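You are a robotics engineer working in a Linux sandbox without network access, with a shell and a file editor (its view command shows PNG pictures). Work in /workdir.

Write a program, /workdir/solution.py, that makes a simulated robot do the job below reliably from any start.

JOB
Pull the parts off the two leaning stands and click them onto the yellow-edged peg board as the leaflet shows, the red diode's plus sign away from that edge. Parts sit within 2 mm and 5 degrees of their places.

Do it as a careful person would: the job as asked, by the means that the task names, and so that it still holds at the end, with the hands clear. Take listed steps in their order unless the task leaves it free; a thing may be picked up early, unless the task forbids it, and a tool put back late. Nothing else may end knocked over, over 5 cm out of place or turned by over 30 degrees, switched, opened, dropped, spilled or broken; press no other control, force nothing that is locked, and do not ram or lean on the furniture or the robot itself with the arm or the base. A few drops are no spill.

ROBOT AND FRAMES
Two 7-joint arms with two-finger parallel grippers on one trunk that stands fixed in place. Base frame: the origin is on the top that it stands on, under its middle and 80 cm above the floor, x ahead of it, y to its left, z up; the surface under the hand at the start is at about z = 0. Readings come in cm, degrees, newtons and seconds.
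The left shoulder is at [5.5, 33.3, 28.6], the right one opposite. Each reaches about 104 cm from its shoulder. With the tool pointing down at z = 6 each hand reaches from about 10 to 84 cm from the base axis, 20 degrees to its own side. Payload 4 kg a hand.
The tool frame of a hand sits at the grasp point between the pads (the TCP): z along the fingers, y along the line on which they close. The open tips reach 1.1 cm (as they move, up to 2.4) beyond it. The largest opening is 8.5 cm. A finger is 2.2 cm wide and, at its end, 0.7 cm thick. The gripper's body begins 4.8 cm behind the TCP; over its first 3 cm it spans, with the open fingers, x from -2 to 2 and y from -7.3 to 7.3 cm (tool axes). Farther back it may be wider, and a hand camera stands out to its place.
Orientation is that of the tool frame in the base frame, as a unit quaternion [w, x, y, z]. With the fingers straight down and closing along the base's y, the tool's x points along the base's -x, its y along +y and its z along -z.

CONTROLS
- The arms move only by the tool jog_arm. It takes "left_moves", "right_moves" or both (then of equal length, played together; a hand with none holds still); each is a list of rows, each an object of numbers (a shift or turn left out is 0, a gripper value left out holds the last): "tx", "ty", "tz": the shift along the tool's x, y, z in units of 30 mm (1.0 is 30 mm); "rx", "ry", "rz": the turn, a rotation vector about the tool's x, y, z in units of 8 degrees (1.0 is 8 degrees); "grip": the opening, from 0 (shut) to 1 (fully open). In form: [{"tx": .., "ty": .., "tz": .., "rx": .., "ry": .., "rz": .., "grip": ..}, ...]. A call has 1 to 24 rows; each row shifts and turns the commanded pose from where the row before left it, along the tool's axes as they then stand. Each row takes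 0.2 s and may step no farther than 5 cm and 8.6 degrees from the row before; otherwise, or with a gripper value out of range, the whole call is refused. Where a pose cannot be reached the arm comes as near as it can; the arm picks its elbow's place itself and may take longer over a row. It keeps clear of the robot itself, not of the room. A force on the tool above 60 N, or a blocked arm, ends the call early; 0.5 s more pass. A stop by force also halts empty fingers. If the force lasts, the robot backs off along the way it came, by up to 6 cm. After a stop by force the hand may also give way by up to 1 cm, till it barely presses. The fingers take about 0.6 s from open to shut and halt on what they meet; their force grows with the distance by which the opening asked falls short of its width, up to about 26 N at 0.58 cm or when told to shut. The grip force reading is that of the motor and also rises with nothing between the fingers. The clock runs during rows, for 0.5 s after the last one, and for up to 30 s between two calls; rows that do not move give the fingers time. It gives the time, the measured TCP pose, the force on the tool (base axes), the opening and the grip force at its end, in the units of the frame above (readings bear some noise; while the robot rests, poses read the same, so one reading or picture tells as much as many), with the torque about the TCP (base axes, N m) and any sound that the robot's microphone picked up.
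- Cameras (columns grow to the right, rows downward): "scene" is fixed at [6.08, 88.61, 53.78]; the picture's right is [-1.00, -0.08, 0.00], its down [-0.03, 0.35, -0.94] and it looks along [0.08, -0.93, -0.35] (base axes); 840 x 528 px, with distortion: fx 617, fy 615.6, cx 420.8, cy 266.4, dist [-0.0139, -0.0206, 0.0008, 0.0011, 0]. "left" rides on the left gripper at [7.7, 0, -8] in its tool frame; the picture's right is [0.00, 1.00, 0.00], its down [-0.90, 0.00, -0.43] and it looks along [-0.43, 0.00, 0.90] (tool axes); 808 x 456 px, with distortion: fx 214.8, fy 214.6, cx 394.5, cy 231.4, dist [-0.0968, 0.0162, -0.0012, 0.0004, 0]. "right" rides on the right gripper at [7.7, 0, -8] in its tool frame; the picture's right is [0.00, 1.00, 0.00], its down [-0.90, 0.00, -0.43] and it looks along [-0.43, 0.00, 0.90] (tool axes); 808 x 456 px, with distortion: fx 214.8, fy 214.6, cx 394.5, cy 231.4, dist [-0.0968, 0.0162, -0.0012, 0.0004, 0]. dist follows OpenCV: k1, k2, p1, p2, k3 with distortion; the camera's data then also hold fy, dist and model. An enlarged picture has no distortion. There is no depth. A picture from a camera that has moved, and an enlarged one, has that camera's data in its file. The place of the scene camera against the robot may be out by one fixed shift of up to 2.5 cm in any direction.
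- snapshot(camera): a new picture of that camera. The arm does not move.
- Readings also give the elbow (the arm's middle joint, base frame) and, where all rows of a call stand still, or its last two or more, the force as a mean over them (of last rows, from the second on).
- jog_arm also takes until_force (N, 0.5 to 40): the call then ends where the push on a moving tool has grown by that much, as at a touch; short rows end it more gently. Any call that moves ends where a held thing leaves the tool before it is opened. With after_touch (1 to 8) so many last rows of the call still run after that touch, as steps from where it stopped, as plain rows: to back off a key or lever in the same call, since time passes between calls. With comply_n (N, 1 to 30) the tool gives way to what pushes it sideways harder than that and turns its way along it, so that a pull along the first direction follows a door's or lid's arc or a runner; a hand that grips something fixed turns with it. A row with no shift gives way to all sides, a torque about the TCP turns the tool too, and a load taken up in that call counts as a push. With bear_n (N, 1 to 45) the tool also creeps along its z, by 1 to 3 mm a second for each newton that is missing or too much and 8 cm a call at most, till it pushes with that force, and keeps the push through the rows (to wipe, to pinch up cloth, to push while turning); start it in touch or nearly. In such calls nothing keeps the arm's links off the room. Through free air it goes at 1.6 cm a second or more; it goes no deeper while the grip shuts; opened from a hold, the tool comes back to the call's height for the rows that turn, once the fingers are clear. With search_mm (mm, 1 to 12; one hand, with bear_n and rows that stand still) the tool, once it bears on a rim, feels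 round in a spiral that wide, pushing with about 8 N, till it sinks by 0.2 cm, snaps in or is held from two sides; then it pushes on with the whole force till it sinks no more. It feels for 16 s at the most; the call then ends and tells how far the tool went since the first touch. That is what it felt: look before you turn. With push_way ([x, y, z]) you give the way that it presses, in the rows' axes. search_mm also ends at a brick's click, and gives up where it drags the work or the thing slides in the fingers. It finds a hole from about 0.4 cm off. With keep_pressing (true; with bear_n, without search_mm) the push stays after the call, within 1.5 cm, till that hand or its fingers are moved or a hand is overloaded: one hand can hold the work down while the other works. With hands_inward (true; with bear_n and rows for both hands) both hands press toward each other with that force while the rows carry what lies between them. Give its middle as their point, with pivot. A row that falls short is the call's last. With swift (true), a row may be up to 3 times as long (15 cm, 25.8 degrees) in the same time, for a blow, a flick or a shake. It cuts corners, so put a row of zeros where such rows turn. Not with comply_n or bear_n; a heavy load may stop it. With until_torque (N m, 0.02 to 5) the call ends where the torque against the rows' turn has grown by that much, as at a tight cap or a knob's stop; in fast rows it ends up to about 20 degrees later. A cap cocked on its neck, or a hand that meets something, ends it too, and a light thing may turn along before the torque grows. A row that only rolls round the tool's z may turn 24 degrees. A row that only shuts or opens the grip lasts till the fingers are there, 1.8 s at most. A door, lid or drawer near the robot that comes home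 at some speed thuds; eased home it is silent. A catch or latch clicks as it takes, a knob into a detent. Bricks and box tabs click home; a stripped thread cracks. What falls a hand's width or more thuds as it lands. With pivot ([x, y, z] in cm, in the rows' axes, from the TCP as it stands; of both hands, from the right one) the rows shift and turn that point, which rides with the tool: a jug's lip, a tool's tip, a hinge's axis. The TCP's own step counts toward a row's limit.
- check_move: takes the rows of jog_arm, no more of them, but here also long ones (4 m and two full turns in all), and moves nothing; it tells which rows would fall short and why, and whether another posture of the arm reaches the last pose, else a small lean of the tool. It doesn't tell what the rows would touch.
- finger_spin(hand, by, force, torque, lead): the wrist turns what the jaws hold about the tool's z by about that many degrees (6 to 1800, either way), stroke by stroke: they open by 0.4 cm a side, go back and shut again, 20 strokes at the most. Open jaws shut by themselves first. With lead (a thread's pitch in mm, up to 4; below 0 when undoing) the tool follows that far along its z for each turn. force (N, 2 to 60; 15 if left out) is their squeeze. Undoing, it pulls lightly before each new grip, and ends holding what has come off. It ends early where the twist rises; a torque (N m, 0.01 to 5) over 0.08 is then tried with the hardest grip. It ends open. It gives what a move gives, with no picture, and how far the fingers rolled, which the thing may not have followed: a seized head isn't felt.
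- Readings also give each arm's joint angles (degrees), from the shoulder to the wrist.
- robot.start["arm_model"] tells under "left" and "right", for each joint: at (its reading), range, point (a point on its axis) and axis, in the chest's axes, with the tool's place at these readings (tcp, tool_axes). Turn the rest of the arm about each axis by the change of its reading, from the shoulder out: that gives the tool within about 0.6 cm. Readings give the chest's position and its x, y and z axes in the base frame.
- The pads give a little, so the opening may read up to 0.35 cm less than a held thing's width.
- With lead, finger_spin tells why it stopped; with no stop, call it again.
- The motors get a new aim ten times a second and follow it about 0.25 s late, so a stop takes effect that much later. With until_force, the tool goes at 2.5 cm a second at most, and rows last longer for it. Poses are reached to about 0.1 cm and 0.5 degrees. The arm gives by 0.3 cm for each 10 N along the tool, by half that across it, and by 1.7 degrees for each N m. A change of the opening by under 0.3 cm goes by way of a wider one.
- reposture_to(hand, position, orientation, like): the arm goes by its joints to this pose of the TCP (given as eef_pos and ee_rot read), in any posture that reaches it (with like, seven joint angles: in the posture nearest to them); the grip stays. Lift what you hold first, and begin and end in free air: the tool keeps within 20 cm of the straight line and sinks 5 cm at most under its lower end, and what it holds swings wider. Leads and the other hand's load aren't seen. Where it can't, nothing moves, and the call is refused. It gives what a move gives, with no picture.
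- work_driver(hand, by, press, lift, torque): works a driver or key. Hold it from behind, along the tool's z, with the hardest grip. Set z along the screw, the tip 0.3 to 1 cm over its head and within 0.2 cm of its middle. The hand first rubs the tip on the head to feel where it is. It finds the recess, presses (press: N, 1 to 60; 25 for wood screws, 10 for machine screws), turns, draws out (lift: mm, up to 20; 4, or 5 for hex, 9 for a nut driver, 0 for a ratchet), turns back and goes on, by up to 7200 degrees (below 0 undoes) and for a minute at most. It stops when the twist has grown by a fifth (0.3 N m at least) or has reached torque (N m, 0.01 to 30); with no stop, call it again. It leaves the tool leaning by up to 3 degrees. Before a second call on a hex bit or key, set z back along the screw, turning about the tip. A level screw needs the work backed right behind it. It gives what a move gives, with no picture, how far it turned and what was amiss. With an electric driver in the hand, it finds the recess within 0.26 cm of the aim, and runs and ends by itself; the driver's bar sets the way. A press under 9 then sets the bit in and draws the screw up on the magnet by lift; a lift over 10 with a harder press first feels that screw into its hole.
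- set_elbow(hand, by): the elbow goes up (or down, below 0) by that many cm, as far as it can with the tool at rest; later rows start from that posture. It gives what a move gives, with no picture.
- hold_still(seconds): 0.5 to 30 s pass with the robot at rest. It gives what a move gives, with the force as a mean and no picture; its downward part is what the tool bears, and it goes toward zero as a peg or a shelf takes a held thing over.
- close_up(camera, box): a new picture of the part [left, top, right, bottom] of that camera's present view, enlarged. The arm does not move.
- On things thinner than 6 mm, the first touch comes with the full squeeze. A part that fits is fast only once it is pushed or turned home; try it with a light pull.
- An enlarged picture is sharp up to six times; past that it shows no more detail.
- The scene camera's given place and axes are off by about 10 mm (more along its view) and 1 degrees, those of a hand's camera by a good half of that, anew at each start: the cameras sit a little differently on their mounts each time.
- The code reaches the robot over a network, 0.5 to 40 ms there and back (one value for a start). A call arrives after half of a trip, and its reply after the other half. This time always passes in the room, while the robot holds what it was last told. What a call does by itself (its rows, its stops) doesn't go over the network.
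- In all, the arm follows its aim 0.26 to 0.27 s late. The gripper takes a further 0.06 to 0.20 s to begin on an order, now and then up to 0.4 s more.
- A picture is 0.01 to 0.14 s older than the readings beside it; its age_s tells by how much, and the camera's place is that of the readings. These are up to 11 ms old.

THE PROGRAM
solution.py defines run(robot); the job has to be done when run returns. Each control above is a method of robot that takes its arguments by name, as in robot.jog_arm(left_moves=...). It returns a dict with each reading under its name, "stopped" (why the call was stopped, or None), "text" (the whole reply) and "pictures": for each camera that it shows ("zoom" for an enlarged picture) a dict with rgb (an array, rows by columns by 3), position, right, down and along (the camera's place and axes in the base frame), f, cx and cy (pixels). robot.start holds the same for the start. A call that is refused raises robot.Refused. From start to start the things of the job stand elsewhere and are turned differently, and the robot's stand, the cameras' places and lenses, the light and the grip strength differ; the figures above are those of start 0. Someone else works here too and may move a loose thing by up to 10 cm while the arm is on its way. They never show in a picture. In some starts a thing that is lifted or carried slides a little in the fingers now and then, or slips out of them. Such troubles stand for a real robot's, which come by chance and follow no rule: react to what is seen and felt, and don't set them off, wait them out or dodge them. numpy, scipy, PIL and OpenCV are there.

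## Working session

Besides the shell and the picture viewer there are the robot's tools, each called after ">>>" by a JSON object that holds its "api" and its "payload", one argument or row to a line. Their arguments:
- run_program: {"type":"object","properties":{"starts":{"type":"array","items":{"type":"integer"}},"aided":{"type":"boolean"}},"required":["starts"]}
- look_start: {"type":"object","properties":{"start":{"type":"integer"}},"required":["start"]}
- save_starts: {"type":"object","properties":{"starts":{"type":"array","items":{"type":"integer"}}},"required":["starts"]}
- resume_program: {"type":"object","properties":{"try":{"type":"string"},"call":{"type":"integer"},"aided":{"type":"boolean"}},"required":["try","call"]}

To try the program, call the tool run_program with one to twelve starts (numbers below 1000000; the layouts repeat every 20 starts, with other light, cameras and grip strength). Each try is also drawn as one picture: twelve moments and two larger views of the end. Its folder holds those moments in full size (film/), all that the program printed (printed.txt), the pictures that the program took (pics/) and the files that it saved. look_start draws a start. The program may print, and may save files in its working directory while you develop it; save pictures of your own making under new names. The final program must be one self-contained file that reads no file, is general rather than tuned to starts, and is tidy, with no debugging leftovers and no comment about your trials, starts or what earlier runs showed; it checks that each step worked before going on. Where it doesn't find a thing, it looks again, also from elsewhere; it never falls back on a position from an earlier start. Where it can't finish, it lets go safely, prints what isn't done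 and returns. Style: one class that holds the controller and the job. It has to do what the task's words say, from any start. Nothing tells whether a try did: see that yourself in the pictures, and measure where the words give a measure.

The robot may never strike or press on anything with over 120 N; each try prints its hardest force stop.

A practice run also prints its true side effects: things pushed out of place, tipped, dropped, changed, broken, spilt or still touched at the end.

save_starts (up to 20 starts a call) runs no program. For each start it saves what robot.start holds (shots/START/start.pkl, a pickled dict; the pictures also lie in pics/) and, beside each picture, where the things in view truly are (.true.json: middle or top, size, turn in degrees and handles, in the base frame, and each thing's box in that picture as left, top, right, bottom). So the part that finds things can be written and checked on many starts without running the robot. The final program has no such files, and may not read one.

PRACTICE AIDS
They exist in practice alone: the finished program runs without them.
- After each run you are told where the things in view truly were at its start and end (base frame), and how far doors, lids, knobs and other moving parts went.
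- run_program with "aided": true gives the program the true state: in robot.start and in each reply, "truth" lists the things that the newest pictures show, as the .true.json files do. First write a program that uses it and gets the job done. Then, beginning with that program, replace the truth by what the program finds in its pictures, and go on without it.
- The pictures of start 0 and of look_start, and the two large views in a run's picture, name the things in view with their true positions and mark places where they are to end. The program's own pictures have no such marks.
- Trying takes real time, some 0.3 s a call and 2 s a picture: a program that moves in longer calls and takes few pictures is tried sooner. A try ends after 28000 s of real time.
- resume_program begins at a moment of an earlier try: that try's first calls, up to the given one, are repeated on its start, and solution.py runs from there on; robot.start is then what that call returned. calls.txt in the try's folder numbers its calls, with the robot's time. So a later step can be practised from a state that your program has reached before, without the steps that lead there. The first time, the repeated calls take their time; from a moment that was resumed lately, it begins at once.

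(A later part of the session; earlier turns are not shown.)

```bash
cd /workdir; ls runs/*/log.pkl 2>/dev/null | wc -l; ls -la runs/029*/log.pkl runs/028*/log.pkl 2>/dev/null; ls cs | wc -l; ls shots | wc -l; sed -n '/^\[358 /,$p' runs/029_start55/log.txt | cut -c1-200 | head -30; echo ======; sed -n '/^\[360 /,/^\[384 /p' runs/029_start59/log.txt | cut -c1-200; echo ======; sed -n '/^\[466 /,/^\[499 /p' runs/029_start59/log.txt | cut -c1-200; echo =====;  sed -n '/^\[187 /,/^\[210 /p' runs/029_start55/log.txt | cut -c1-200
```

```text
15
63
20
[358 652 l] closed 7.7 7.6 [0.0, -0.7, 0.0]
[364 666 l] follow travel [ 38.     1.95  39.88  90.    66.   180.  ] [-24  11 -34 115 -69  67 -62] [0.   0.02 0.03]
[365 666 l] grip [-0.24 -0.08  0.06 -7.59 -0.08 -0.21] 0.74
[368 671 r]   reposture [-59  14   0  88   0  78   0] [-58  14   0  88   0  78   0]
[372 678 l] follow travel [ 40.13  37.45   9.86 150.23 -16.41 179.93] [   1   32    2  110    9   53 -156] [ 0.05  0.05 -0.05]
[373 678 l] grip [-0.23 -0.1   0.01 -7.82 -0.72  0.16] 0.73
[375 682 l] follow close_in [ 37.12  37.44   2.91 150.1  -16.17 179.24] [   4   38    6  118    8   37 -156] [-0.13 -0.04 -0.07]
[376 684 l]   jog_arm ['stopped in row 7 touch']
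[376 684 l] down [ 0.11  0.16  0.39  0.07  0.27 -0.23]
[383 697 l] follow rise [ 46.62  38.58  32.     7.83   0.   180.  ] [-28  16 -27  87   7  78  -7] [ 0.12 -0.18  0.08]
[384 699 l]   reposture [-59  14   0  88   0  78   0] [-61  14  -2  88   0  78   0]
[384 699 l] end: real 1291 s, lowest elbow 40 {'reposture_to': 107.2, 'snapshot': 47.2, 'check_move': 104.5, 'jog_arm': 470.0, 'set_elbow': 52.3, 'close_up': 76.0} cpu 188
======
[360 777 l] closed 2.16 2.06 [0.7, 0.2, -0.2]
[366 790 l] follow travel [40.7  2.6 40.   0.   0.  90. ] [  7  25  10 123 -90  95  58] [-0.15  0.08 -0.03]
[367 790 l] grip [ 0.19 -0.08  0.12  2.11  2.54  0.59] 0.67
[368 796 r]   reposture [-13  25   0 130 -81  97  64] [-14  24  -1 130 -81  96  63]
[369 796 r] handover 0 [  0.28  -0.08   0.1    1.18  -0.15 179.84] -2.2275190659850495 0.4724809340149507
[372 798 r] follow travel [ 37.64  -7.4   39.79  -1.6    0.77 -87.71] [-12  24  -2 130 -83  94  63] [-0.03 -0.01  0.01]
[373 798 r] check fuse [ 0.    0.02  0.01 -0.11  0.03  0.01] 1.0
[375 801 r] follow close_in [ 37.77  -2.92  39.94  -1.63   0.76 -87.6 ] [ -6  24  -5 130 -91  90  63] [0.05 0.04 0.08]
[378 804 r] at [ 0.01  0.02 -0.01  0.02 -0.1   0.01]
[379 805 r] closed 0.0 2.06 [-0.5, -5.1, -0.4]
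[383 816 r]   reposture [-59  14   0  88   0  78   0] [-59  14   0  88   0  78   0]
[383 816 l] TROUBLE the fingers missed the fuse
[385 818 l] follow travel [40.66  6.61 40.02  0.04 -0.   90.02] [  1  25  12 123 -85  99  58] [ 0.01  0.04 -0.05]
[390 824 l] follow travel [  25.19    6.51   23.13   -0.52    0.03 -180.  ] [ 44   8 -12 113   2  59 -56] [0.05 0.08 0.05]
[392 824 l] plan flip 0 left (180, 2.7, 0)
[397 835 l] follow travel [ 35.6    2.59  40.15 177.45   0.54 -92.13] [  11   20   16  129  -87   96 -120] [-0.01  0.04 -0.03]
[398 835 l] grip [ 0.   -0.05  0.06  2.78  3.15 -0.25] 0.67
[399 840 r]   reposture [-13  24   0 124 -78  96  60] [-13  24  -1 124 -78  96  60]
[400 840 r] handover 0 [ -0.01  -0.15  -0.05   1.66  -0.18 179.37] -2.6945210683423326 0.005478931657667552
[402 842 r] follow travel [ 38.16  -7.44  40.24  -0.37  -0.28 -90.73] [-11  23  -2 126 -82  94  59] [ 0.02 -0.01  0.09]
[403 842 r] check fuse [ 0.01  0.01  0.   -0.12 -0.15 -0.01] 0.99
[405 844 r] follow close_in [ 38.19  -2.94  40.19  -0.52  -0.28 -90.85] [ -6  22  -5 127 -88  88  60] [-0.02  0.06  0.03]
[407 847 r] at [-0.01  0.04 -0.02  0.2   0.05 -0.13]
[408 848 r] closed 2.1 2.06 [-0.7, -0.2, 0.5]
[411 860 l]   reposture [-59  14   0  88   0  78   0] [-58  14   2  88   0  78   1]
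[411 860 r] plan ('fuse', 4, 0, 0, 0) 53 right (180, np.float64(0.005478931657667552), 0) [38.22  0.66 40.14 -0.52 -0.28 89.15] [ 15.     9.41   0.   180.     0.     0.  ]
[416 874 r] follow travel [ 14.99   9.41   6.6  180.     0.   180.  ] [ 70  36 -11 107  11  38  92] [ 0.07 -0.12 -0.03]
[417 874 r] grip [-0.17  0.04 -0.12 -1.24  0.46 -0.28] 1.0
[419 876 r] follow close_in [  14.85    9.51    3.72 -179.73   -0.46 -178.76] [ 70  41 -11 106  12  36  91] [-0.02 -0.07  0.06]
[420 879 r]   jog_arm ['stopped in row 9 touch']
[420 879 r] down [ 0.07 -0.03  0.12  0.25 -0.11  0.07]
[422 881 r] plan ('fuse', 4, 0, 0, 0) 1 right (0, 0, 0) [ 15.     9.41   0.   180.     0.     0.  ] 
[428 898 r] follow travel [ 15.     9.41   8.1   -0.     0.   180.  ] [ 91  35  19 108 -17  40 -62] [ 0.04  0.01 -0.07]
[429 898 r] check fuse [-0.   -0.13  0.02 -0.   -0.59  0.26] 1.0
[431 900 r] follow close_in [  15.04    9.54    3.62    0.26    0.59 -180.  ] [ 88  40  16 109 -20  34 -59] [0.08 0.08 0.03]
[436 905 r] at [-0.04 -0.02  0.03 -0.    0.01 -0.2 ]
[437 906 r] closed 2.1 2.06 [0.2, -0.1, 0.4]
[442 916 r] follow travel [ 24.46   3.61  10.22  90.07   0.07 179.89] [ 59  30  -6 110   5  40  22] [-0.02 -0.02 -0.  ]
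[445 919 r] follow close_in [ 24.45   3.52   5.73  89.49   0.05 179.92] [ 59  35  -5 112   6  33  21] [0.01 0.04 0.07]
[446 919 r] refit True [ 0.01 -0.01  0.02 -0.13 -0.04 -0.02]
[446 919 r] grip [ 0.15 -0.05 -0.    0.33 -0.03 -0.39] 1.0
[448 924 r]   jog_arm ['heard: snap', 'stopped in row 10 touch']
[448 924 r] pressed [ 0.07 -0.07 -0.08  0.14 -0.34 -0.02] [-3.1, 0.2, 1.6] True
[452 929 r] follow travel [  24.47    3.63    9.4    89.84    0.26 -179.74] [ 59  31  -6 110   4  39  23] [0.02 0.14 0.04]
[453 929 r] check fuse [-0.02 -0.01  0.    0.03 -0.15 -0.01] 1.0
[458 939 r] follow travel [ 35.94  28.6   19.95 179.34  37.76 179.65] [76 52 -8 57 47 71 82] [-0.04 -0.03  0.05]
[459 939 r] check sounder [-0.01 -0.01  0.03  0.   -0.32 -0.1 ] 1.0
[461 942 r] follow close_in [ 35.83  31.68  15.96 179.33  37.86 179.54] [77 59 -8 50 47 72 83] [-0.02  0.05  0.09]
[465 946 r] at [-0.01  0.02  0.06  0.17  0.16  0.16]
[466 948 r] closed 2.11 2.06 [-0.1, 0.5, 0.5]
[473 963 r] follow travel [ 38.   -2.6  40.    0.    0.  -90. ] [ -48   77 -101  126  169  -12  174] [ 0.07  0.11 -0.08]
[474 963 r] grip [ 0.88  0.12  0.04  0.76 -0.44  3.94] 0.48
[475 968 l]   reposture [-13  24   0 128 -79  97  67] [-14  24  -2 128 -79  96  66]
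[476 968 l] handover 0 [ -0.5    0.51   0.13  -1.33   0.1  165.63] 0.25141154644551733 -2.448588453554483
[480 972 l] follow travel [ 35.4    7.49  39.47  -0.29 -18.48  89.44] [-13  23  -3 131 -80  94  82] [ 0.01 -0.04  0.  ]
[481 972 l] check sounder [  0.12  -0.19   0.1    0.02   0.76 -12.17] 0.29
[483 981 l]   reposture [-59  14   0  88   0  78   0] [-59  14   0  88   0  78   0]
[483 981 r] PRELUDE TROUBLE the sounder is not where it was
[485 983 r] follow travel [ 38.02  -6.62  39.97   0.    -0.04 -90.  ] [ -55   78 -102  125  170  -18  174] [-0.05  0.06  0.06]
[487 983 r] plan ('sounder', 4, 3, 0, 90) 3 right (0, 0, 0) [ 37.66  -0.62  40.32  -0.29 -18.48 -90.56] 
[488 983 r]   CHECK right hand would fall short: row 3, 4, 5, 6, 7, 8, 9 (row 3: joint 5, 7 at its end (1 is at the shoulder); short by 5.6 cm and 24.0 degrees; another posture of the arm reaches the 
[489 983 r]   CHECK right hand would fall short: row 3, 4, 5, 6, 7, 8, 9, 10, 11, 12, 13 (row 3: joint 5, 7 at its end (1 is at the shoulder); short by 5.0 cm and 24.0 degrees; another posture of the 
[490 983 r]   CHECK right hand would fall short: row 3, 4, 5, 6, 7, 8, 9, 10, 11, 12, 13 (row 3: joint 5, 7 at its end (1 is at the shoulder); short by 4.0 cm and 24.0 degrees; another posture of the 
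[491 983 r]   CHECK right hand would fall short: row 3, 4, 5, 6, 7, 8, 9, 10, 11, 12, 13 (row 3: joint 5, 7 at its end (1 is at the shoulder); short by 5.3 cm and 24.0 degrees; another posture of the 
[492 983 r]   CHECK right hand would fall short: row 3, 4, 5, 6, 7, 8, 9, 10, 11, 12 (row 3: joint 5, 7 at its end (1 is at the shoulder); short by 4.9 cm and 24.0 degrees; another posture of the arm 
[493 983 r]   CHECK right hand would fall short: row 6, 7, 8, 9, 10, 11, 12 (row 6: joint 5, 7 at its end (1 is at the shoulder); short by 6.1 cm and 25.0 degrees; another posture of the arm reaches t
[493 983 r] follow travel [  31.89    3.56   10.19  175.89   -0.72 -179.22] False False
[494 983 r] TROUBLE it found no way there; nothing moved
[496 988 r] follow travel [ 38.01 -10.61  39.96   0.    -0.07 -90.  ] [ -62   78 -102  124  170  -26  173] [-0.04  0.01  0.08]
[498 988 r] plan ('sounder', 4, 3, 0, 90) 43 right (0, 0, 0) [ 37.66  -0.62  40.32  -0.29 -18.48 -90.56] 
[499 988 r]   CHECK right hand would fall short: row 3, 4, 5, 6, 7, 8, 9 (row 3: joint 5, 7 at its end (1 is at the shoulder); short by 6.3 cm and 26.0 degrees; another posture of the arm reaches the 
[500 988 r]   CHECK right hand would fall short: row 3, 4, 5, 6, 7, 8, 9, 10, 11, 12 (row 3: joint 5, 7 at its end (1 is at the shoulder); short by 5.2 cm and 26.0 degrees; another posture of the arm 
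[501 988 r]   CHECK right hand would fall short: row 3, 4, 5, 6, 7, 8, 9, 10, 11, 12, 13 (row 3: joint 5, 7 at its end (1 is at the shoulder); short by 4.5 cm and 26.0 degrees; another posture of the 
[502 988 r]   CHECK right hand would fall short: row 6, 7, 8, 9, 10, 11, 12, 13, 14 (row 6: joint 5, 7 at its end (1 is at the shoulder); short by 5.2 cm and 24.0 degrees; another posture of the arm r
[503 988 r]   CHECK right hand would fall short: row 3, 4, 5, 6, 7, 8, 9, 10, 11, 12 (row 3: joint 5, 7 at its end (1 is at the shoulder); short by 5.6 cm and 26.0 degrees; another posture of the arm 
[504 988 r]   CHECK right hand would fall short: row 3, 4, 5, 6, 7, 8, 9, 10, 11, 12 (row 3: joint 5, 7 at its end (1 is at the shoulder); short by 6.5 cm and 26.0 degrees; another posture of the arm 
[504 988 r] follow travel [  31.95    3.53   10.2   175.95   -0.93 -179.28] False False
[505 988 r] TROUBLE it found no way there; nothing moved
[507 993 r] follow travel [ 38.   -14.59  39.96   0.    -0.09 -90.  ] [ -67   79 -102  122  170  -34  173] [0.01 0.05 0.02]
[509 993 r] plan ('sounder', 4, 3, 0, 90) 50 right (0, 0, 0) [ 37.66  -0.62  40.32  -0.29 -18.48 -90.56] [ 47.5    0.34   0.   -90.     0.     0.  ]
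[510 993 r]   CHECK right hand would fall short: row 3, 4, 5, 6, 7, 8, 9, 10, 11 (row 3: joint 5, 7 at its end (1 is at the shoulder); short by 2.5 cm and 6.0 degrees; another posture of the arm reach
[511 993 r]   CHECK right hand would fall short: row 3, 4, 5, 6, 7, 8, 9, 10, 11, 12 (row 3: joint 5, 7 at its end (1 is at the shoulder); short by 3.4 cm and 9.0 degrees; another posture of the arm r
[512 993 r]   CHECK right hand would fall short: row 6, 7, 8, 9, 10, 11, 12, 13, 14 (row 6: joint 5, 7 at its end (1 is at the shoulder); short by 1.3 cm and 3.0 degrees; another posture of the arm re
[513 993 r]   CHECK right hand would fall short: row 6, 7, 8, 9, 10, 11, 12, 13, 14, 15, 16, 17 (row 6: joint 5, 7 at its end (1 is at the shoulder); short by 1.8 cm and 5.0 degrees; another posture o
[514 993 r]   CHECK right hand would fall short: row 6, 7, 8, 9, 10, 11, 12, 13, 14, 15, 16 (row 6: joint 5, 7 at its end (1 is at the shoulder); short by 2.4 cm and 6.0 degrees; another posture of th
[515 993 r]   CHECK right hand would fall short: row 3, 4, 5, 6, 7, 8, 9, 10, 11, 12, 13 (row 3: joint 5, 7 at its end (1 is at the shoulder); short by 1.8 cm and 5.0 degrees; another posture of the a
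[515 993 r] follow travel [  47.51    1.18    6.57   86.06   -0.41 -179.22] False False
[516 993 r] TROUBLE it found no way there; nothing moved
[518 1002 r] follow travel [ 38.   -18.58  39.94   0.    -0.11 -90.  ] [ -73   80 -101  119  171  -42  173] [-0.03  0.07  0.05]
[520 1002 r]   CHECK right hand would fall short: row 6, 7, 8 (row 6: joint 5, 7 at its end (1 is at the shoulder); short by 3.2 cm and 20.0 degrees; another posture of the arm reaches the last pose)
[521 1002 r]   CHECK right hand would fall short: row 5, 6, 7, 8, 9, 10, 11 (row 5: joint 5, 7 at its end (1 is at the shoulder); short by 0.5 cm and 4.0 degrees; another posture of the arm reaches th
[522 1002 r]   CHECK right hand would fall short: row 5, 6, 7, 8, 9, 10, 11, 12, 13 (row 5: joint 5, 7 at its end (1 is at the shoulder); short by 0.4 cm and 3.0 degrees; another posture of the arm re
[523 1002 r]   CHECK right hand would fall short: row 8, 9, 10, 11, 12, 13, 14, 15 (row 8: joint 5, 7 at its end (1 is at the shoulder); short by 0.6 cm and 5.0 degrees; another posture of the arm rea
[524 1002 r]   CHECK right hand would fall short: row 5, 6, 7, 8, 9, 10, 11, 12 (row 5: joint 5, 7 at its end (1 is at the shoulder); short by 0.8 cm and 6.0 degrees; another posture of the arm reache
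[525 1002 r]   CHECK right hand would fall short: row 8, 9, 10, 11, 12 (row 8: joint 5, 7 at its end (1 is at the shoulder); short by 3.3 cm and 20.0 degrees; another posture of the arm reaches the la
[525 1002 r] follow travel [  29.03   -0.29   23.19   59.89    0.17 -179.48] False False
[526 1002 r] TROUBLE it found no way there; nothing moved
[528 1006 r] follow travel [ 37.99 -22.57  39.93   0.    -0.12 -90.  ] [ -77   81 -101  115  172  -50  172] [0.02 0.01 0.15]
[530 1006 r]   CHECK right hand would fall short: row 6, 7, 8 (row 6: joint 5, 7 at its end (1 is at the shoulder); short by 3.6 cm and 20.0 degrees; another posture of the arm reaches the last pose)
[531 1006 r]   CHECK right hand would fall short: row 5, 6, 7, 8, 9, 10, 11 (row 5: joint 5, 7 at its end (1 is at the shoulder); short by 0.5 cm and 3.0 degrees; another posture of the arm reaches th
[532 1006 r]   CHECK right hand would fall short: row 5, 6, 7, 8, 9, 10, 11, 12, 13 (row 5: joint 5, 7 at its end (1 is at the shoulder); short by 0.4 cm and 3.0 degrees; another posture of the arm re
[533 1006 r]   CHECK right hand would fall short: row 8, 9, 10, 11, 12, 13, 14, 15 (row 8: joint 5, 7 at its end (1 is at the shoulder); short by 0.7 cm and 5.0 degrees; another posture of the arm rea
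[534 1006 r]   CHECK right hand would fall short: row 8, 9, 10, 11, 12, 13, 14 (row 8: joint 5, 7 at its end (1 is at the shoulder); short by 0.8 cm and 6.0 degrees; another posture of the arm reaches
[535 1006 r]   CHECK right hand would fall short: row 8, 9, 10, 11, 12, 13, 14, 15, 16 (row 8: joint 5, 7 at its end (1 is at the shoulder); short by 0.4 cm and 3.0 degrees; another posture of the arm
[535 1006 r] follow travel [  29.03   -0.29   23.19   59.89    0.17 -179.48] False False
[536 1006 r] TROUBLE it found no way there; nothing moved
[538 1010 r] follow travel [ 38.   -26.53  39.92   0.    -0.13 -90.  ] [ -80   81 -101  111  172  -58  172] [-0.01  0.06  0.17]
[540 1010 r]   CHECK right hand would fall short: row 7, 8, 9 (row 7: joint 5, 7 at its end (1 is at the shoulder); short by 3.7 cm and 20.0 degrees; another posture of the arm reaches the last pose)
[541 1010 r]   CHECK right hand would fall short: row 6, 7, 8, 9, 10, 11, 12 (row 6: joint 5, 7 at its end (1 is at the shoulder); short by 0.9 cm and 5.0 degrees; another posture of the arm reaches t
[542 1010 r]   CHECK right hand would fall short: row 9, 10, 11, 12, 13 (row 9: joint 5, 7 at its end (1 is at the shoulder); short by 3.5 cm and 20.0 degrees; another posture of the arm reaches the l
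[543 1010 r]   CHECK right hand would fall short: row 6, 7, 8, 9, 10, 11, 12, 13 (row 6: joint 5, 7 at its end (1 is at the shoulder); short by 3.8 cm and 21.0 degrees; another posture of the arm reac
[544 1010 r]   CHECK right hand would fall short: row 8, 9, 10, 11, 12, 13, 14 (row 8: joint 5, 7 at its end (1 is at the shoulder); short by 0.9 cm and 6.0 degrees; another posture of the arm reaches
[545 1010 r]   CHECK right hand would fall short: row 7, 8, 9, 10, 11, 12, 13, 14 (row 7: joint 5, 7 at its end (1 is at the shoulder); short by 0.6 cm and 3.0 degrees; another posture of the arm reac
< truncated lines 130-343 >
...houlder); short by 3.0 cm and 14.0 degrees; another posture of the arm reach
[762 1030 r] follow travel [  15.01   19.18    6.57   86.06   -0.41 -179.22] False False
[763 1030 r] TROUBLE it found no way there; nothing moved
[764 1030 r]   CHECK right hand would fall short: row 6, 7, 8, 9, 10, 11, 12 (row 6: joint 5, 7 at its end (1 is at the shoulder); short by 2.2 cm and 11.0 degrees; another posture of the arm reaches 
[765 1030 r]   CHECK right hand would fall short: row 9, 10, 11, 12, 13, 14, 15 (row 9: joint 5, 7 at its end (1 is at the shoulder); short by 2.4 cm and 12.0 degrees; another posture of the arm reach
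[766 1030 r]   CHECK right hand would fall short: row 9, 10, 11, 12, 13, 14 (row 9: joint 5, 7 at its end (1 is at the shoulder); short by 3.2 cm and 15.0 degrees; another posture of the arm reaches t
[767 1030 r]   CHECK right hand would fall short: row 10, 11, 12, 13, 14 (row 10: joint 5, 7 at its end (1 is at the shoulder); short by 3.1 cm and 14.0 degrees; another posture of the arm reaches the
[768 1030 r]   CHECK right hand would fall short: row 9, 10, 11, 12, 13, 14, 15 (row 9: joint 5, 7 at its end (1 is at the shoulder); short by 3.7 cm and 16.0 degrees; another posture of the arm reach
[769 1030 r]   CHECK right hand would fall short: row 7, 8, 9, 10, 11, 12, 13 (row 7: joint 5, 7 at its end (1 is at the shoulder); short by 3.8 cm and 16.0 degrees; another posture of the arm reaches
[769 1030 r] follow travel [  17.51   19.18    6.57   86.06   -0.41 -179.22] False False
[770 1030 r] TROUBLE it found no way there; nothing moved
[776 1078 r]   jog_arm ['heard: thud']
[778 1080 r]   CHECK right hand would fall short: row 10, 11 (row 10: joint 5, 6 at its end (1 is at the shoulder); short by 3.2 cm and 19.0 degrees; another posture of the arm reaches the last pose)
[779 1080 r]   CHECK right hand would fall short: row 8, 9, 10, 11 (row 8: joint 5, 6 at its end (1 is at the shoulder); short by 0.8 cm and 6.0 degrees; another posture of the arm reaches the last po
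[780 1080 r]   CHECK right hand would fall short: row 8, 9, 10, 11 (row 8: joint 5, 6 at its end (1 is at the shoulder); short by 1.4 cm and 16.0 degrees; another posture of the arm reaches the last p
[781 1080 r]   CHECK right hand would fall short: row 9, 10, 11, 12, 13, 14 (row 9: joint 5, 6 at its end (1 is at the shoulder); short by 3.2 cm and 19.0 degrees; another posture of the arm reaches t
[782 1080 r]   CHECK right hand would fall short: row 7, 8, 9, 10, 11, 12 (row 7: joint 5, 6 at its end (1 is at the shoulder); short by 0.7 cm and 3.0 degrees; another posture of the arm reaches the 
[783 1080 r]   CHECK right hand would fall short: row 6, 7, 8, 9, 10, 11, 12, 13 (row 6: joint 5, 6 at its end (1 is at the shoulder); short by 0.5 cm and 2.0 degrees; another posture of the arm reach
[783 1080 r] follow rise [ 43.86 -48.73  32.   -22.52   0.   180.  ] False False
[783 1080 r] TROUBLE the right hand finds no way up
[783 1080 r] end: real 2237 s, lowest elbow 32 {'reposture_to': 134.9, 'snapshot': 92.8, 'close_up': 130.5, 'check_move': 340.8, 'jog_arm': 659.8, 'set_elbow': 59.0} cpu 423
======
[466 948 r] closed 2.11 2.06 [-0.1, 0.5, 0.5]
[473 963 r] follow travel [ 38.   -2.6  40.    0.    0.  -90. ] [ -48   77 -101  126  169  -12  174] [ 0.07  0.11 -0.08]
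[474 963 r] grip [ 0.88  0.12  0.04  0.76 -0.44  3.94] 0.48
[475 968 l]   reposture [-13  24   0 128 -79  97  67] [-14  24  -2 128 -79  96  66]
[476 968 l] handover 0 [ -0.5    0.51   0.13  -1.33   0.1  165.63] 0.25141154644551733 -2.448588453554483
[480 972 l] follow travel [ 35.4    7.49  39.47  -0.29 -18.48  89.44] [-13  23  -3 131 -80  94  82] [ 0.01 -0.04  0.  ]
[481 972 l] check sounder [  0.12  -0.19   0.1    0.02   0.76 -12.17] 0.29
[483 981 l]   reposture [-59  14   0  88   0  78   0] [-59  14   0  88   0  78   0]
[483 981 r] PRELUDE TROUBLE the sounder is not where it was
[485 983 r] follow travel [ 38.02  -6.62  39.97   0.    -0.04 -90.  ] [ -55   78 -102  125  170  -18  174] [-0.05  0.06  0.06]
[487 983 r] plan ('sounder', 4, 3, 0, 90) 3 right (0, 0, 0) [ 37.66  -0.62  40.32  -0.29 -18.48 -90.56] 
[488 983 r]   CHECK right hand would fall short: row 3, 4, 5, 6, 7, 8, 9 (row 3: joint 5, 7 at its end (1 is at the shoulder); short by 5.6 cm and 24.0 degrees; another posture of the arm reaches the 
[489 983 r]   CHECK right hand would fall short: row 3, 4, 5, 6, 7, 8, 9, 10, 11, 12, 13 (row 3: joint 5, 7 at its end (1 is at the shoulder); short by 5.0 cm and 24.0 degrees; another posture of the 
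[490 983 r]   CHECK right hand would fall short: row 3, 4, 5, 6, 7, 8, 9, 10, 11, 12, 13 (row 3: joint 5, 7 at its end (1 is at the shoulder); short by 4.0 cm and 24.0 degrees; another posture of the 
[491 983 r]   CHECK right hand would fall short: row 3, 4, 5, 6, 7, 8, 9, 10, 11, 12, 13 (row 3: joint 5, 7 at its end (1 is at the shoulder); short by 5.3 cm and 24.0 degrees; another posture of the 
[492 983 r]   CHECK right hand would fall short: row 3, 4, 5, 6, 7, 8, 9, 10, 11, 12 (row 3: joint 5, 7 at its end (1 is at the shoulder); short by 4.9 cm and 24.0 degrees; another posture of the arm 
[493 983 r]   CHECK right hand would fall short: row 6, 7, 8, 9, 10, 11, 12 (row 6: joint 5, 7 at its end (1 is at the shoulder); short by 6.1 cm and 25.0 degrees; another posture of the arm reaches t
[493 983 r] follow travel [  31.89    3.56   10.19  175.89   -0.72 -179.22] False False
[494 983 r] TROUBLE it found no way there; nothing moved
[496 988 r] follow travel [ 38.01 -10.61  39.96   0.    -0.07 -90.  ] [ -62   78 -102  124  170  -26  173] [-0.04  0.01  0.08]
[498 988 r] plan ('sounder', 4, 3, 0, 90) 43 right (0, 0, 0) [ 37.66  -0.62  40.32  -0.29 -18.48 -90.56] 
[499 988 r]   CHECK right hand would fall short: row 3, 4, 5, 6, 7, 8, 9 (row 3: joint 5, 7 at its end (1 is at the shoulder); short by 6.3 cm and 26.0 degrees; another posture of the arm reaches the 
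=====
[187 374 r] closed 4.66 4.74 [0.6, 0.0, -0.9]
[192 388 r] follow travel [ 40.    -2.33  40.     0.     0.   -90.  ] [-16  27 -20 123 -87  82  58] [ 0.02  0.06 -0.02]
[193 388 r] grip [-0.81 -0.03 -0.14 -0.06  4.02  0.63] 0.52
[194 393 l]   reposture [-15  21   0 132 -81  95  64] [-16  21  -1 132 -81  94  64]
[195 393 l] handover 0 [ 0.57 -0.09  0.17  0.12  4.94  1.09] 2.2056928275271446 -0.4943071724728556
[198 396 l] follow travel [37.41  7.51 40.02 -0.76  0.63 90.04] [-13  24  -3 127 -80  94  60] [-0.03 -0.09  0.  ]
[199 396 l] check supply [ 0.01  0.01 -0.11  0.32  1.42 -0.21] 0.97
[201 399 l] follow close_in [37.44  2.91 40.02 -2.17  0.42 90.35] [ -7  24  -6 126 -86  89  59] [-0.03 -0.08  0.09]
[204 402 l] at [-0.01 -0.05 -0.03  0.05 -0.18  0.01]
[205 404 l] closed 2.66 4.74 [-0.8, 5.6, -4.9]
[209 414 l]   reposture [-59  14   0  88   0  78   0] [-59  14   1  88   0  78   1]
[209 414 r] TROUBLE the fingers missed the supply
[211 416 r] follow travel [ 40.01  -6.34  39.99   0.04   0.04 -89.96] [-21  27 -18 123 -82  86  57] [0.08 0.04 0.06]
[213 416 r] plan flip 0 right (180, 2, 0)
[215 420 r] follow travel [ 40.63  -2.66  40.    -4.02   0.63 -89.96] [-16  25 -20 126 -91  80  60] [0.04 0.03 0.05]
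[216 420 r] grip [-0.33 -0.01 -0.11  0.75  1.18 -0.37] 0.71
[217 424 l]   reposture [-12  25   0 121 -77  97  56] [-13  25  -1 121 -77  97  56]
[218 424 l] handover 0 [ 0.04 -0.07 -0.01  0.05  2.22  0.06] 2.266511110557218 -0.4334888894427822
[220 426 l] follow travel [38.78  7.17 40.17 -5.01  1.19 90.83] [-10  26  -3 120 -78  96  55] [ 0.07 -0.1   0.03]
[221 426 l] check supply [-0.05 -0.02 -0.07  0.16  0.42 -0.09] 0.94
[223 429 l] follow close_in [38.35  2.62 40.13 -5.44  1.1  90.98] [ -5  25  -5 121 -84  90  55] [ 0.02  0.11 -0.05]
[226 432 l] at [-0.   -0.01  0.08 -0.06  0.09  0.08]
[227 434 l] closed 4.7 4.74 [0.0, 1.2, -0.7]
[230 444 r]   reposture [-59  14   0  88   0  78   0] [-58  14   1  88   0  78   1]
[230 444 l] plan ('supply', 0.5, 1, 0, 90) 90 left (180, np.float64(-0.4334888894427822), 0) [ 38.47  -0.74  40.07  -5.44   1.1  -89.02] [37.5 28.5  0.  90.   0.   0. ]
[234 455 l] follow travel [ 37.5   28.07   6.33  90.     0.   180.  ] [ 20  28  15 130 -17  25 -82] [-0.06 -0.06  0.11]
[235 455 l] grip [ 0.09 -0.18  0.01 -0.27 -0.9   0.09] 0.88
[237 457 l] follow close_in [  37.33   28.01    3.33   89.91    0.9  -179.73] [ 17  32  11 131 -20  19 -78] [-0.1  -0.12  0.06]
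[238 459 l]   jog_arm ['stopped in row 8 touch']
[238 459 l] down [-0.11 -0.04  0.15  0.05 -0.09 -0.07]
[240 462 l] plan ('supply', 0.5, 1, 0, 90) 41 right (180, -2, 0) [37.5 28.5  0.  90.   0.   0. ] 
[245 473 l] follow rise [ 46.48  26.46  32.    -9.16   0.   180.  ] [ 9 14  1 88 -1 78  1] [-0.07 -0.14  0.  ]
[246 476 l]   reposture [-59  14   0  88   0  78   0] [-59  14   0  88   0  78   0]
[247 482 r]   reposture [63 14  0 88  0 78  0] [62 14 -1 88  0 78  0]
[252 492 r] follow travel [ 37.5   26.5    7.83  90.     0.   180.  ] [60 63 -6 44  5 73 26] [0.   0.04 0.  ]
[253 492 r] check supply [ 0.07  0.05 -0.09 -0.14  1.27 -0.45] 0.98
[255 494 r] follow close_in [ 37.43  26.64   3.29  89.54   1.27 179.85] [61 66 -4 45  4 70 26] [-0.04 -0.02 -0.02]
[260 499 r] at [ 0.1   0.01 -0.07 -0.09  0.38  0.36]
[261 501 r] closed 4.7 4.74 [0.2, -0.1, -1.0]
[267 512 r] follow travel [  18.15   35.48    9.54    0.05    0.12 -179.8 ] [ 82  66   9  33  -8  81 -77] [ 0.03  0.03 -0.05]
[269 512 r]   CHECK right hand would fall short: row 4, 5, 6 (row 4: the arm would meet the robot's body; short by 1.0 cm and 0.0 degrees; no clear posture reaches the last pose from here; it does wit
[270 512 r]   CHECK right hand would fall short: row 7, 8 (row 7: the arm would meet the robot's body; short by 1.1 cm and 0.0 degrees; no clear posture reaches the last pose from here; it does with t
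[271 512 r]   CHECK right hand would fall short: row 6, 7, 8 (row 6: the arm would meet the robot's body; short by 0.8 cm and 0.0 degrees; no clear posture reaches the last pose from here; it does wit
[272 512 r]   CHECK right hand would fall short: row 8 (row 8: the arm would meet the robot's body; short by 0.9 cm and 0.0 degrees; no clear posture reaches the last pose from here; it does with the 
[273 512 r]   CHECK right hand would fall short: row 10, 11 (row 10: the arm would meet the robot's body; short by 1.3 cm and 0.0 degrees; no clear posture reaches the last pose from here; it does wit
[274 512 r]   CHECK right hand would fall short: row 10 (row 10: the arm would meet the robot's body; short by 1.0 cm and 0.0 degrees; no clear posture reaches the last pose from here; it does with th
[274 512 r] follow close_in [  15.35   38.34    5.46   -0.12    0.01 -179.89] False False
[274 512 r] TROUBLE the right hand cannot reach [15.3 38.3  5.5]
[276 515 r] follow travel [  18.17   35.46   13.55    0.01    0.17 -179.85] [ 82  65   9  29  -8  87 -77] [ 0.09  0.03 -0.05]
[281 520 r] follow travel [  19.08   24.73   23.1    59.88   -0.09 -179.94] [ 76  42  -3  58   2  79 -19] [-0.04  0.09  0.02]
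[286 526 r] follow travel [  24.84   26.64   23.83  -27.88   28.94 -171.39] [ 61  40   4  68 -35  68 -74] [ 0.05 -0.05  0.08]
[291 533 r] follow travel [   9.22   20.47   16.47   27.63  -28.92 -171.38] [112  30  18 105  30  31 -93] [-0.02  0.02 -0.06]
[296 539 r] follow travel [  28.58   23.67   22.36   89.88   -0.11 -164.99] [ 54  53 -22  42   4  92  21] [-0.02 -0.04 -0.07]
[298 539 r] plan ('supply', 0.5, 1, 0, 90) 122 right (180, -2, 0) [37.45 28.57 -0.09 89.54  1.27 -0.15] [37.5  28.38  0.   90.    0.    0.  ]
[302 549 r] follow travel [ 37.5   26.38   6.33  90.     0.   180.  ] [62 63  2 46 -2 70 29] [-0.04  0.    0.11]
[303 549 r] grip [-0.22 -0.03 -0.05  0.38  0.75  0.19] 0.88
[305 551 r] follow close_in [ 37.44  26.56   3.36  89.81  -0.75 179.62] [63 64  2 49 -2 66 29] [ 0.08 -0.02 -0.02]
[306 554 r]   jog_arm ['stopped in row 9 touch']
[306 554 r] down [ 0.08 -0.03  0.04 -0.11 -0.23  0.03]
[308 557 r] plan ('supply', 0.5, 1, 0, 90) 75 left (0, -2, 36) [37.5  28.38  0.   90.    0.    0.  ] 
[313 572 r] follow rise [ 25.12   3.26  32.    62.2    0.   180.  ] [66 14  4 87 -1 79  2] [ 0.16 -0.   -0.19]
[314 578 r]   reposture [-59  14   0  88   0  78   0] [-60  14  -1  88   0  78   0]
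[315 582 l]   reposture [ 8 14  0 88  0 78  0] [ 8 14 -1 88  0 78  0]
[320 590 l] follow travel [  37.5    29.5     7.21  -90.    -36.   -180.  ] [-37  38 -16 125 -38  39 147] [-0.04 -0.11  0.01]
[321 590 l] check supply [ 0.25  0.16  0.01 -0.08 -0.77  0.87] 0.99
[323 592 l] follow close_in [  37.36   27.06    3.56  -89.19  -35.23 -179.9 ] [-36  45 -20 128 -43  28 150] [-0.04  0.04  0.07]
[325 595 l] at [ 0.06  0.04  0.01 -0.09  0.08 -0.04]
[326 596 l] closed 4.74 4.74 [-0.7, 0.3, 0.2]
[331 606 l] follow travel [  18.42   38.42    9.2   179.7   -35.93 -179.7 ] [-30  35 -26 131  20  55 167] [ 0.07 -0.07  0.02]
[334 609 l] follow close_in [  15.72   38.46    5.69 -179.66  -35.92  179.91] [-32  42 -29 137  29  47 156] [0.07 0.01 0.01]
[335 609 l] refit True [-0.01  0.03 -0.02 -0.04 -0.16 -0.11]
[335 609 l] grip [ 0.04  0.2  -0.02  0.36 -1.37 -0.97] 0.99
[338 614 l]   jog_arm ['heard: snap', 'stopped in row 10 touch']
[338 614 l] pressed [-0.    0.06 -0.05  0.19  0.12 -0.1 ] [0.3, -0.5, 1.6] True
[342 619 l] follow travel [  18.24   38.37    8.53 -179.1   -37.45 -179.7 ] [-34  39 -32 130  24  57 160] [-0.11  0.03  0.02]
[343 619 l] check supply [-0.03  0.02  0.01 -0.   -0.07 -0.18] 1.0
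[351 644 l] follow travel [  15.44   48.08   10.02 -109.93  -18.59 -139.2 ] [ -86   36   24  135  -39   62 -111] [ 0.06 -0.03 -0.  ]
[352 644 l] check fuse [ 0.02 -0.03  0.02 -0.01  0.01  0.2 ] 1.0
[354 647 l] follow close_in [  17.63   46.07    6.71 -110.12  -18.74 -139.28] [ -86   42   19  140  -47   53 -105] [-0.03 -0.15  0.08]
[357 650 l] at [ 0.07 -0.01 -0.07  0.13  0.05  0.04]
[358 652 l] closed 7.7 7.6 [0.0, -0.7, 0.0]
[364 666 l] follow travel [ 38.     1.95  39.88  90.    66.   180.  ] [-24  11 -34 115 -69  67 -62] [0.   0.02 0.03]
[365 666 l] grip [-0.24 -0.08  0.06 -7.59 -0.08 -0.21] 0.74
[368 671 r]   reposture [-59  14   0  88   0  78   0] [-58  14   0  88   0  78   0]
[372 678 l] follow travel [ 40.13  37.45   9.86 150.23 -16.41 179.93] [   1   32    2  110    9   53 -156] [ 0.05  0.05 -0.05]
[373 678 l] grip [-0.23 -0.1   0.01 -7.82 -0.72  0.16] 0.73
[375 682 l] follow close_in [ 37.12  37.44   2.91 150.1  -16.17 179.24] [   4   38    6  118    8   37 -156] [-0.13 -0.04 -0.07]
[376 684 l]   jog_arm ['stopped in row 7 touch']
[376 684 l] down [ 0.11  0.16  0.39  0.07  0.27 -0.23]
[383 697 l] follow rise [ 46.62  38.58  32.     7.83   0.   180.  ] [-28  16 -27  87   7  78  -7] [ 0.12 -0.18  0.08]
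[384 699 l]   reposture [-59  14   0  88   0  78   0] [-61  14  -2  88   0  78   0]
[384 699 l] end: real 1291 s, lowest elbow 40 {'reposture_to': 107.2, 'snapshot': 47.2, 'check_move': 104.5, 'jog_arm': 470.0, 'set_elbow': 52.3, 'close_up': 76.0} cpu 188
```

```bash
cd /workdir; grep -E "TROUBLE|SEARCH|FOUND|handover|plan|DROP|searched|tapped|end:|Error|no side" runs/029_start56/log.txt | cut -c1-170 | sed -E 's/(0\.[0-9]{2})[0-9]+/\1/g; s/np.float64//'
```

```text
[101 178 l] handover 180 [-0.12 -0.35 -0.04 -0.06 -0.48 -8.57] 0.17 -2.5277116674764857
[128 220 l] DROP flipped supply [17.5  -1.65  2.55  0.    0.    0.  ]
[143 236 l] SEARCH supply [17.5  -1.65  2.    0.    0.    0.  ] 0.74 180 [17.61 -2.21  2.05 -0.72  1.69 10.68]
[159 282 l] FOUND 0.74 180 [ 17.59  -2.21   1.98 179.37  -1.1  -10.28] ('true', array([ 0.08, -0.09, -0.71]), 90.0, 171)
[159 282 l] plan flip 0 left (0, -2, 0)
[175 312 l] TROUBLE the fingers missed the supply
[194 331 l] SEARCH supply [17.4  -2.13  2.    0.    0.    0.  ] 0.23 0 [ 40.15  -0.64  11.3  -87.66   7.14  40.19]
[209 377 l] SEARCH supply [ 35.13   7.2    1.18 -92.58   0.29  -0.05] 0.37 0 [22.47  1.8   0.67 87.51  0.72 10.33]
[227 470 l] SEARCH supply [ 27.93  28.79   8.65 -93.    -0.27  37.96] 0.28 180 [ 26.93  42.81   8.53 -45.52 -12.77  50.74]
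[243 522 l] SEARCH supply [ 37.69 -13.85   8.66 -90.57   0.06  37.95] 0.28 180 [ 50.4   -8.19  17.17  99.2   -1.07 -33.08]
[259 580 l] SEARCH supply [ 17.13   7.2    1.18 -92.58   0.29  -0.05] 0.72 180 [  15.47    6.12    1.56 -179.29    0.17   39.64]
[275 627 l] FOUND 0.73 180 [  15.48    6.06    1.54 -179.34    0.11   39.79] ('true', array([-0.02, -0.14, -0.58]), 91.0, 140)
[275 627 l] plan flip 5 right (0, -2, 0)
[304 690 l] handover 0 [ -0.46  -0.07  -0.05   2.61  -0.52 179.71] 1.5770528469026956 -1.1229471530973045
[315 709 l] plan ('supply', 0.5, 1, 0, 90) 17 left (180, (-1.1229471530973045), 0) [ 38.4   -0.65  39.99  -2.34   0.03 -93.24] 
[329 741 l] searched [ 0.21  0.27  0.53  4.29  0.45 -0.02] [-4.4, 8.8, 9.8] False
[330 742 l] TROUBLE the supply does not go into its seat
[346 754 l] plan ('supply', 0.5, 1, 0, 90) 43 left (180, (-1.1229471530973045), 0) [ 38.4   -0.65  39.99  -2.34   0.03 -93.24] 
[360 787 l] searched [ 0.03  0.42  0.25  2.12  1.05 -0.46] [-8.5, 5.0, 10.3] False
[361 788 l] TROUBLE the supply does not go into its seat
[377 800 l] plan ('supply', 0.5, 1, 0, 90) 63 left (180, (-1.1229471530973045), 0) [ 38.4   -0.65  39.99  -2.34   0.03 -93.24] [17.5   1.01  0.    0.    0.    0
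[387 817 l] plan ('supply', 0.5, 1, 0, 90) 13 left (180, 0, 0) [17.5   1.01  0.    0.    0.    0.  ] 
[413 851 l] searched [-0.11  0.14 -0.04 -0.09  0.44 -0.08] [-0.5, 0.4, -0.5] True
[452 921 l] handover 180 [ -0.04  -0.59   0.04  -0.47  -0.03 166.74] 0.01 -2.682845060517825
[476 961 l] DROP flipped fuse [ 17.5   -4.99   1.05 180.     0.     0.  ]
[491 976 l] SEARCH fuse [17.5  -4.99  2.    0.    0.    0.  ] 0.83 180 [17.52 -5.33  0.45  0.19  0.06 -9.48]
[507 1022 l] FOUND 0.84 180 [  17.53   -5.34    0.43 -179.65   -0.62   11.35] None
[507 1022 l] plan flip 1 left (0, -2.7, 0)
[527 1058 r] handover 0 [  0.19   0.05   0.22  -1.39   0.1  179.61] 2.7680109307040013 0.06
[539 1077 r] plan ('fuse', 4, 0, 0, 0) 7 right (180, (0.06), 0) [37.91  0.44 39.83  0.7  -0.47 91.67] 
[574 1114 r] PRELUDE TROUBLE the right hand finds no way to [31.3 34.3 16.1]
[578 1117 r] plan ('sounder', 4, 3, 0, 90) 17 right (0, 0, 12) [ 33.52  34.16  13.05  -2.88 -38.    -0.32] 
[591 1122 r] TROUBLE the right hand finds no way to [31.3 34.3 16.1]
[595 1126 r] plan ('sounder', 4, 3, 0, 90) 21 right (180, 0, -12) [ 33.52  34.16  13.05  -2.88 -38.    -0.32] 
[608 1132 r] TROUBLE the right hand finds no way to [31.3 34.3 16.1]
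[612 1136 r] plan ('sounder', 4, 3, 0, 90) 30 right (0, 0, 24) [ 33.52  34.16  13.05  -2.88 -38.    -0.32] 
[664 1220 l] handover 0 [  -0.32    0.07    0.06    0.36    0.05 -167.74] -0.23 2.4695156537817207
[670 1231 r] PRELUDE TROUBLE the resistor is not where it was
[683 1246 r] plan ('resistor', 6, 1, 0, 90) 5 right (0, 0, 12) [ 37.78  -0.49  40.04 179.14 -12.58  89.09] 
[730 1322 r] handover 180 [-0.07  0.02  0.2  -0.17  1.43  0.19] 0.23 -2.4631858849160766
[756 1370 r] DROP flipped long link [ 17.5    1.21   0.4  -60.     0.     0.  ]
[771 1384 r] SEARCH long link [17.5   1.21  2.    0.    0.    0.  ] 0.94 0 [ 17.59   0.8    0.26 120.01   0.05  -6.02]
[788 1432 r] FOUND 0.89 180 [ 17.56   0.79   0.25 119.96   0.09  -3.27] ('true', array([-0.01, -0.05,  0.25]), -61.0, 180)
[788 1432 r] plan flip 1 right (180, 2.8, 0)
[810 1476 l] handover 0 [  -0.27   -0.05    0.13    2.27   -0.04 -179.8 ] -2.8344247429441367 -0.13
[823 1496 l] plan ('long link', 3, 6, 0, 0) 0 left (0, (-0.13), 0) [  37.93   -0.63   39.98 -179.11    0.17   88.6 ] 
[840 1518 l] no side
[840 1518 l] plan ('medium link', 6, 5, 0, 90) 31 left (90, 0, 24) [ 43.07 -19.56  13.06  -0.62 -37.74   0.12] 
[868 1579 l] searched [-0.04  0.08 -0.02  0.17 -0.39  0.25] [0.7, 0.5, -0.1] True
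[873 1584 l] no side
[873 1584 l] plan ('medium link', 2, 0, 1, 0) 3 left (0, 0, 0) [ 32.13 -19.37   4.47  -0.28 -38.13  -0.09] 
[903 1640 l] plan ('long link', 1, 4, 1, 90) 2 left (0, 0, 0) [ 34.4   -8.3    6.2   -0.37 -37.93   0.12] 
[964 1738 l] handover 180 [  -0.12   -0.71    0.12    0.74   -0.   -163.24] -0.12 2.574189097914293
[993 1792 l] DROP flipped diode [  17.5    -1.93    1.05 -120.      0.      0.  ]
[1008 1807 l] SEARCH diode [17.5  -1.93  2.    0.    0.    0.  ] 0.85 180 [  17.26   -2.01    0.54 -119.51    0.97  -17.05]
[1025 1854 l] FOUND 0.86 180 [17.28 -2.02  0.57 60.69 -0.6  13.84] ('true', array([ 0.02, -0.03, -0.06]), 61.0, 180)
[1025 1854 l] plan flip 0 left (0, -2.7, 0)
[1041 1878 l] TROUBLE the fingers missed the diode
[1071 1904 l] SEARCH diode [17.31 -2.21  2.    0.    0.    0.  ] 0.74 180 [16.25 -1.06  0.51 45.08  0.29 19.97]
[1087 1948 l] FOUND 0.85 180 [  16.23   -1.07    0.51 -134.86   -0.84  -21.65] ('true', array([-0.03,  0.06,  0.02]), 46.0, 180)
[1087 1948 l] plan flip 0 left (180, 2.7, 0)
[1102 1975 l] TROUBLE the fingers missed the diode
[1127 2000 l] SEARCH diode [16.27 -1.17  2.    0.    0.    0.  ] 0.84 180 [15.79  0.09  0.56 30.75  0.83 35.01]
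[1143 2040 l] FOUND 0.75 180 [  15.76    0.1     0.46 -149.46   -0.05  -31.49] ('true', array([-0.03, -0.05,  0.13]), 31.0, 154)
[1143 2040 l] plan flip 5 left (0, 2.7, 0)
[1164 2079 r] handover 0 [ -0.08   0.09   0.13  -4.19   0.14 178.38] -2.751883224215952 -0.05
[1179 2099 r] plan ('diode', 6, 3, 1, -90) 3 right (180, (-0.05), 0) [38.12  0.54 39.8   0.44 -0.52 89.38] 
[1181 2105 r] TROUBLE the diode has slipped out of the fingers
[1202 2127 r] SEARCH diode [35.43 -0.83  2.    0.    0.    0.  ] 0.96 0 [ 37.85   7.84   1.36 177.74  -0.11   9.86]
[1218 2173 r] FOUND 0.97 0 [37.93  7.81  1.4  -2.3  -0.29 -9.69] ('true', array([0.07, 0.01, 0.51]), -3.0, 10)
[1218 2173 r] plan ('diode', 6, 3, 1, -90) 3 right (0, 0, 0) [37.93  7.81  1.4  -2.3  -0.29 -5.81] 
[1245 2218 r] searched [-0.1  -0.03  0.05  0.67 -0.07 -0.04] [0.0, 0.2, 1.4] True
[1250 2223 r] no side
[1250 2223 r] plan ('medium link', 4, 5, 1, 90) 3 right (0, 0, 0) [ 43.16  -8.4   13.06  -0.61 -37.84   0.06] 
[1285 2278 r] plan ('medium link', 4, 1, 1, 90) 5 right (0, 0, 0) [ 43.1  -13.71  13.12   0.76 -38.01  -0.58] 
[1351 2380 r] handover 180 [ 0.02 -0.01  0.14  0.07 -0.27  0.19] -0.10 2.592321324598932
[1376 2427 r] DROP flipped short link [ 12.5   15.98   0.4  150.     0.     0.  ]
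[1391 2442 r] SEARCH short link [12.5  15.98  2.    0.    0.    0.  ] 0.94 0 [ 12.66  15.92   0.28 150.2    0.24  -4.31]
[1407 2476 r] FOUND 0.85 180 [ 12.68  15.94   0.28 149.89   1.3   -7.02] ('true', array([-0.04, -0.  ,  0.22]), -30.0, 180)
[1407 2476 r] plan flip 0 right (180, 1.35, 0)
[1430 2516 l] handover 0 [  -0.23   -0.1    -0.03    0.99   -0.   -179.84] -1.5329577708905546 1.1670422291094456
[1445 2537 l] plan ('short link', 5.5, 6, 1, 0) 52 left (0, (1.1670422291094456), 0) [ 37.97  -0.53  39.92 178.82   0.82  89.53] [20.    0.98  0.   90.    0.   
[1455 2553 l] plan ('short link', 5.5, 6, 1, 0) 4 left (0, 0, 0) [20.    0.98  0.   90.    0.    0.  ] 
[1486 2595 l] no side
[1486 2595 l] plan ('short link', 5.5, 0, 1, 0) 26 right (0, 0, 24) [ 27.54  25.89   8.75  -2.67 -37.93  -0.51] 
[1531 2676 r] end: real 4286 s, lowest elbow 37 {'reposture_to': 277.9, 'snapshot': 100.7, 'close_up': 349.9, 'check_move': 454.5, 'jog_arm': 1754.0, 'set_elbow': 164.3} 
```

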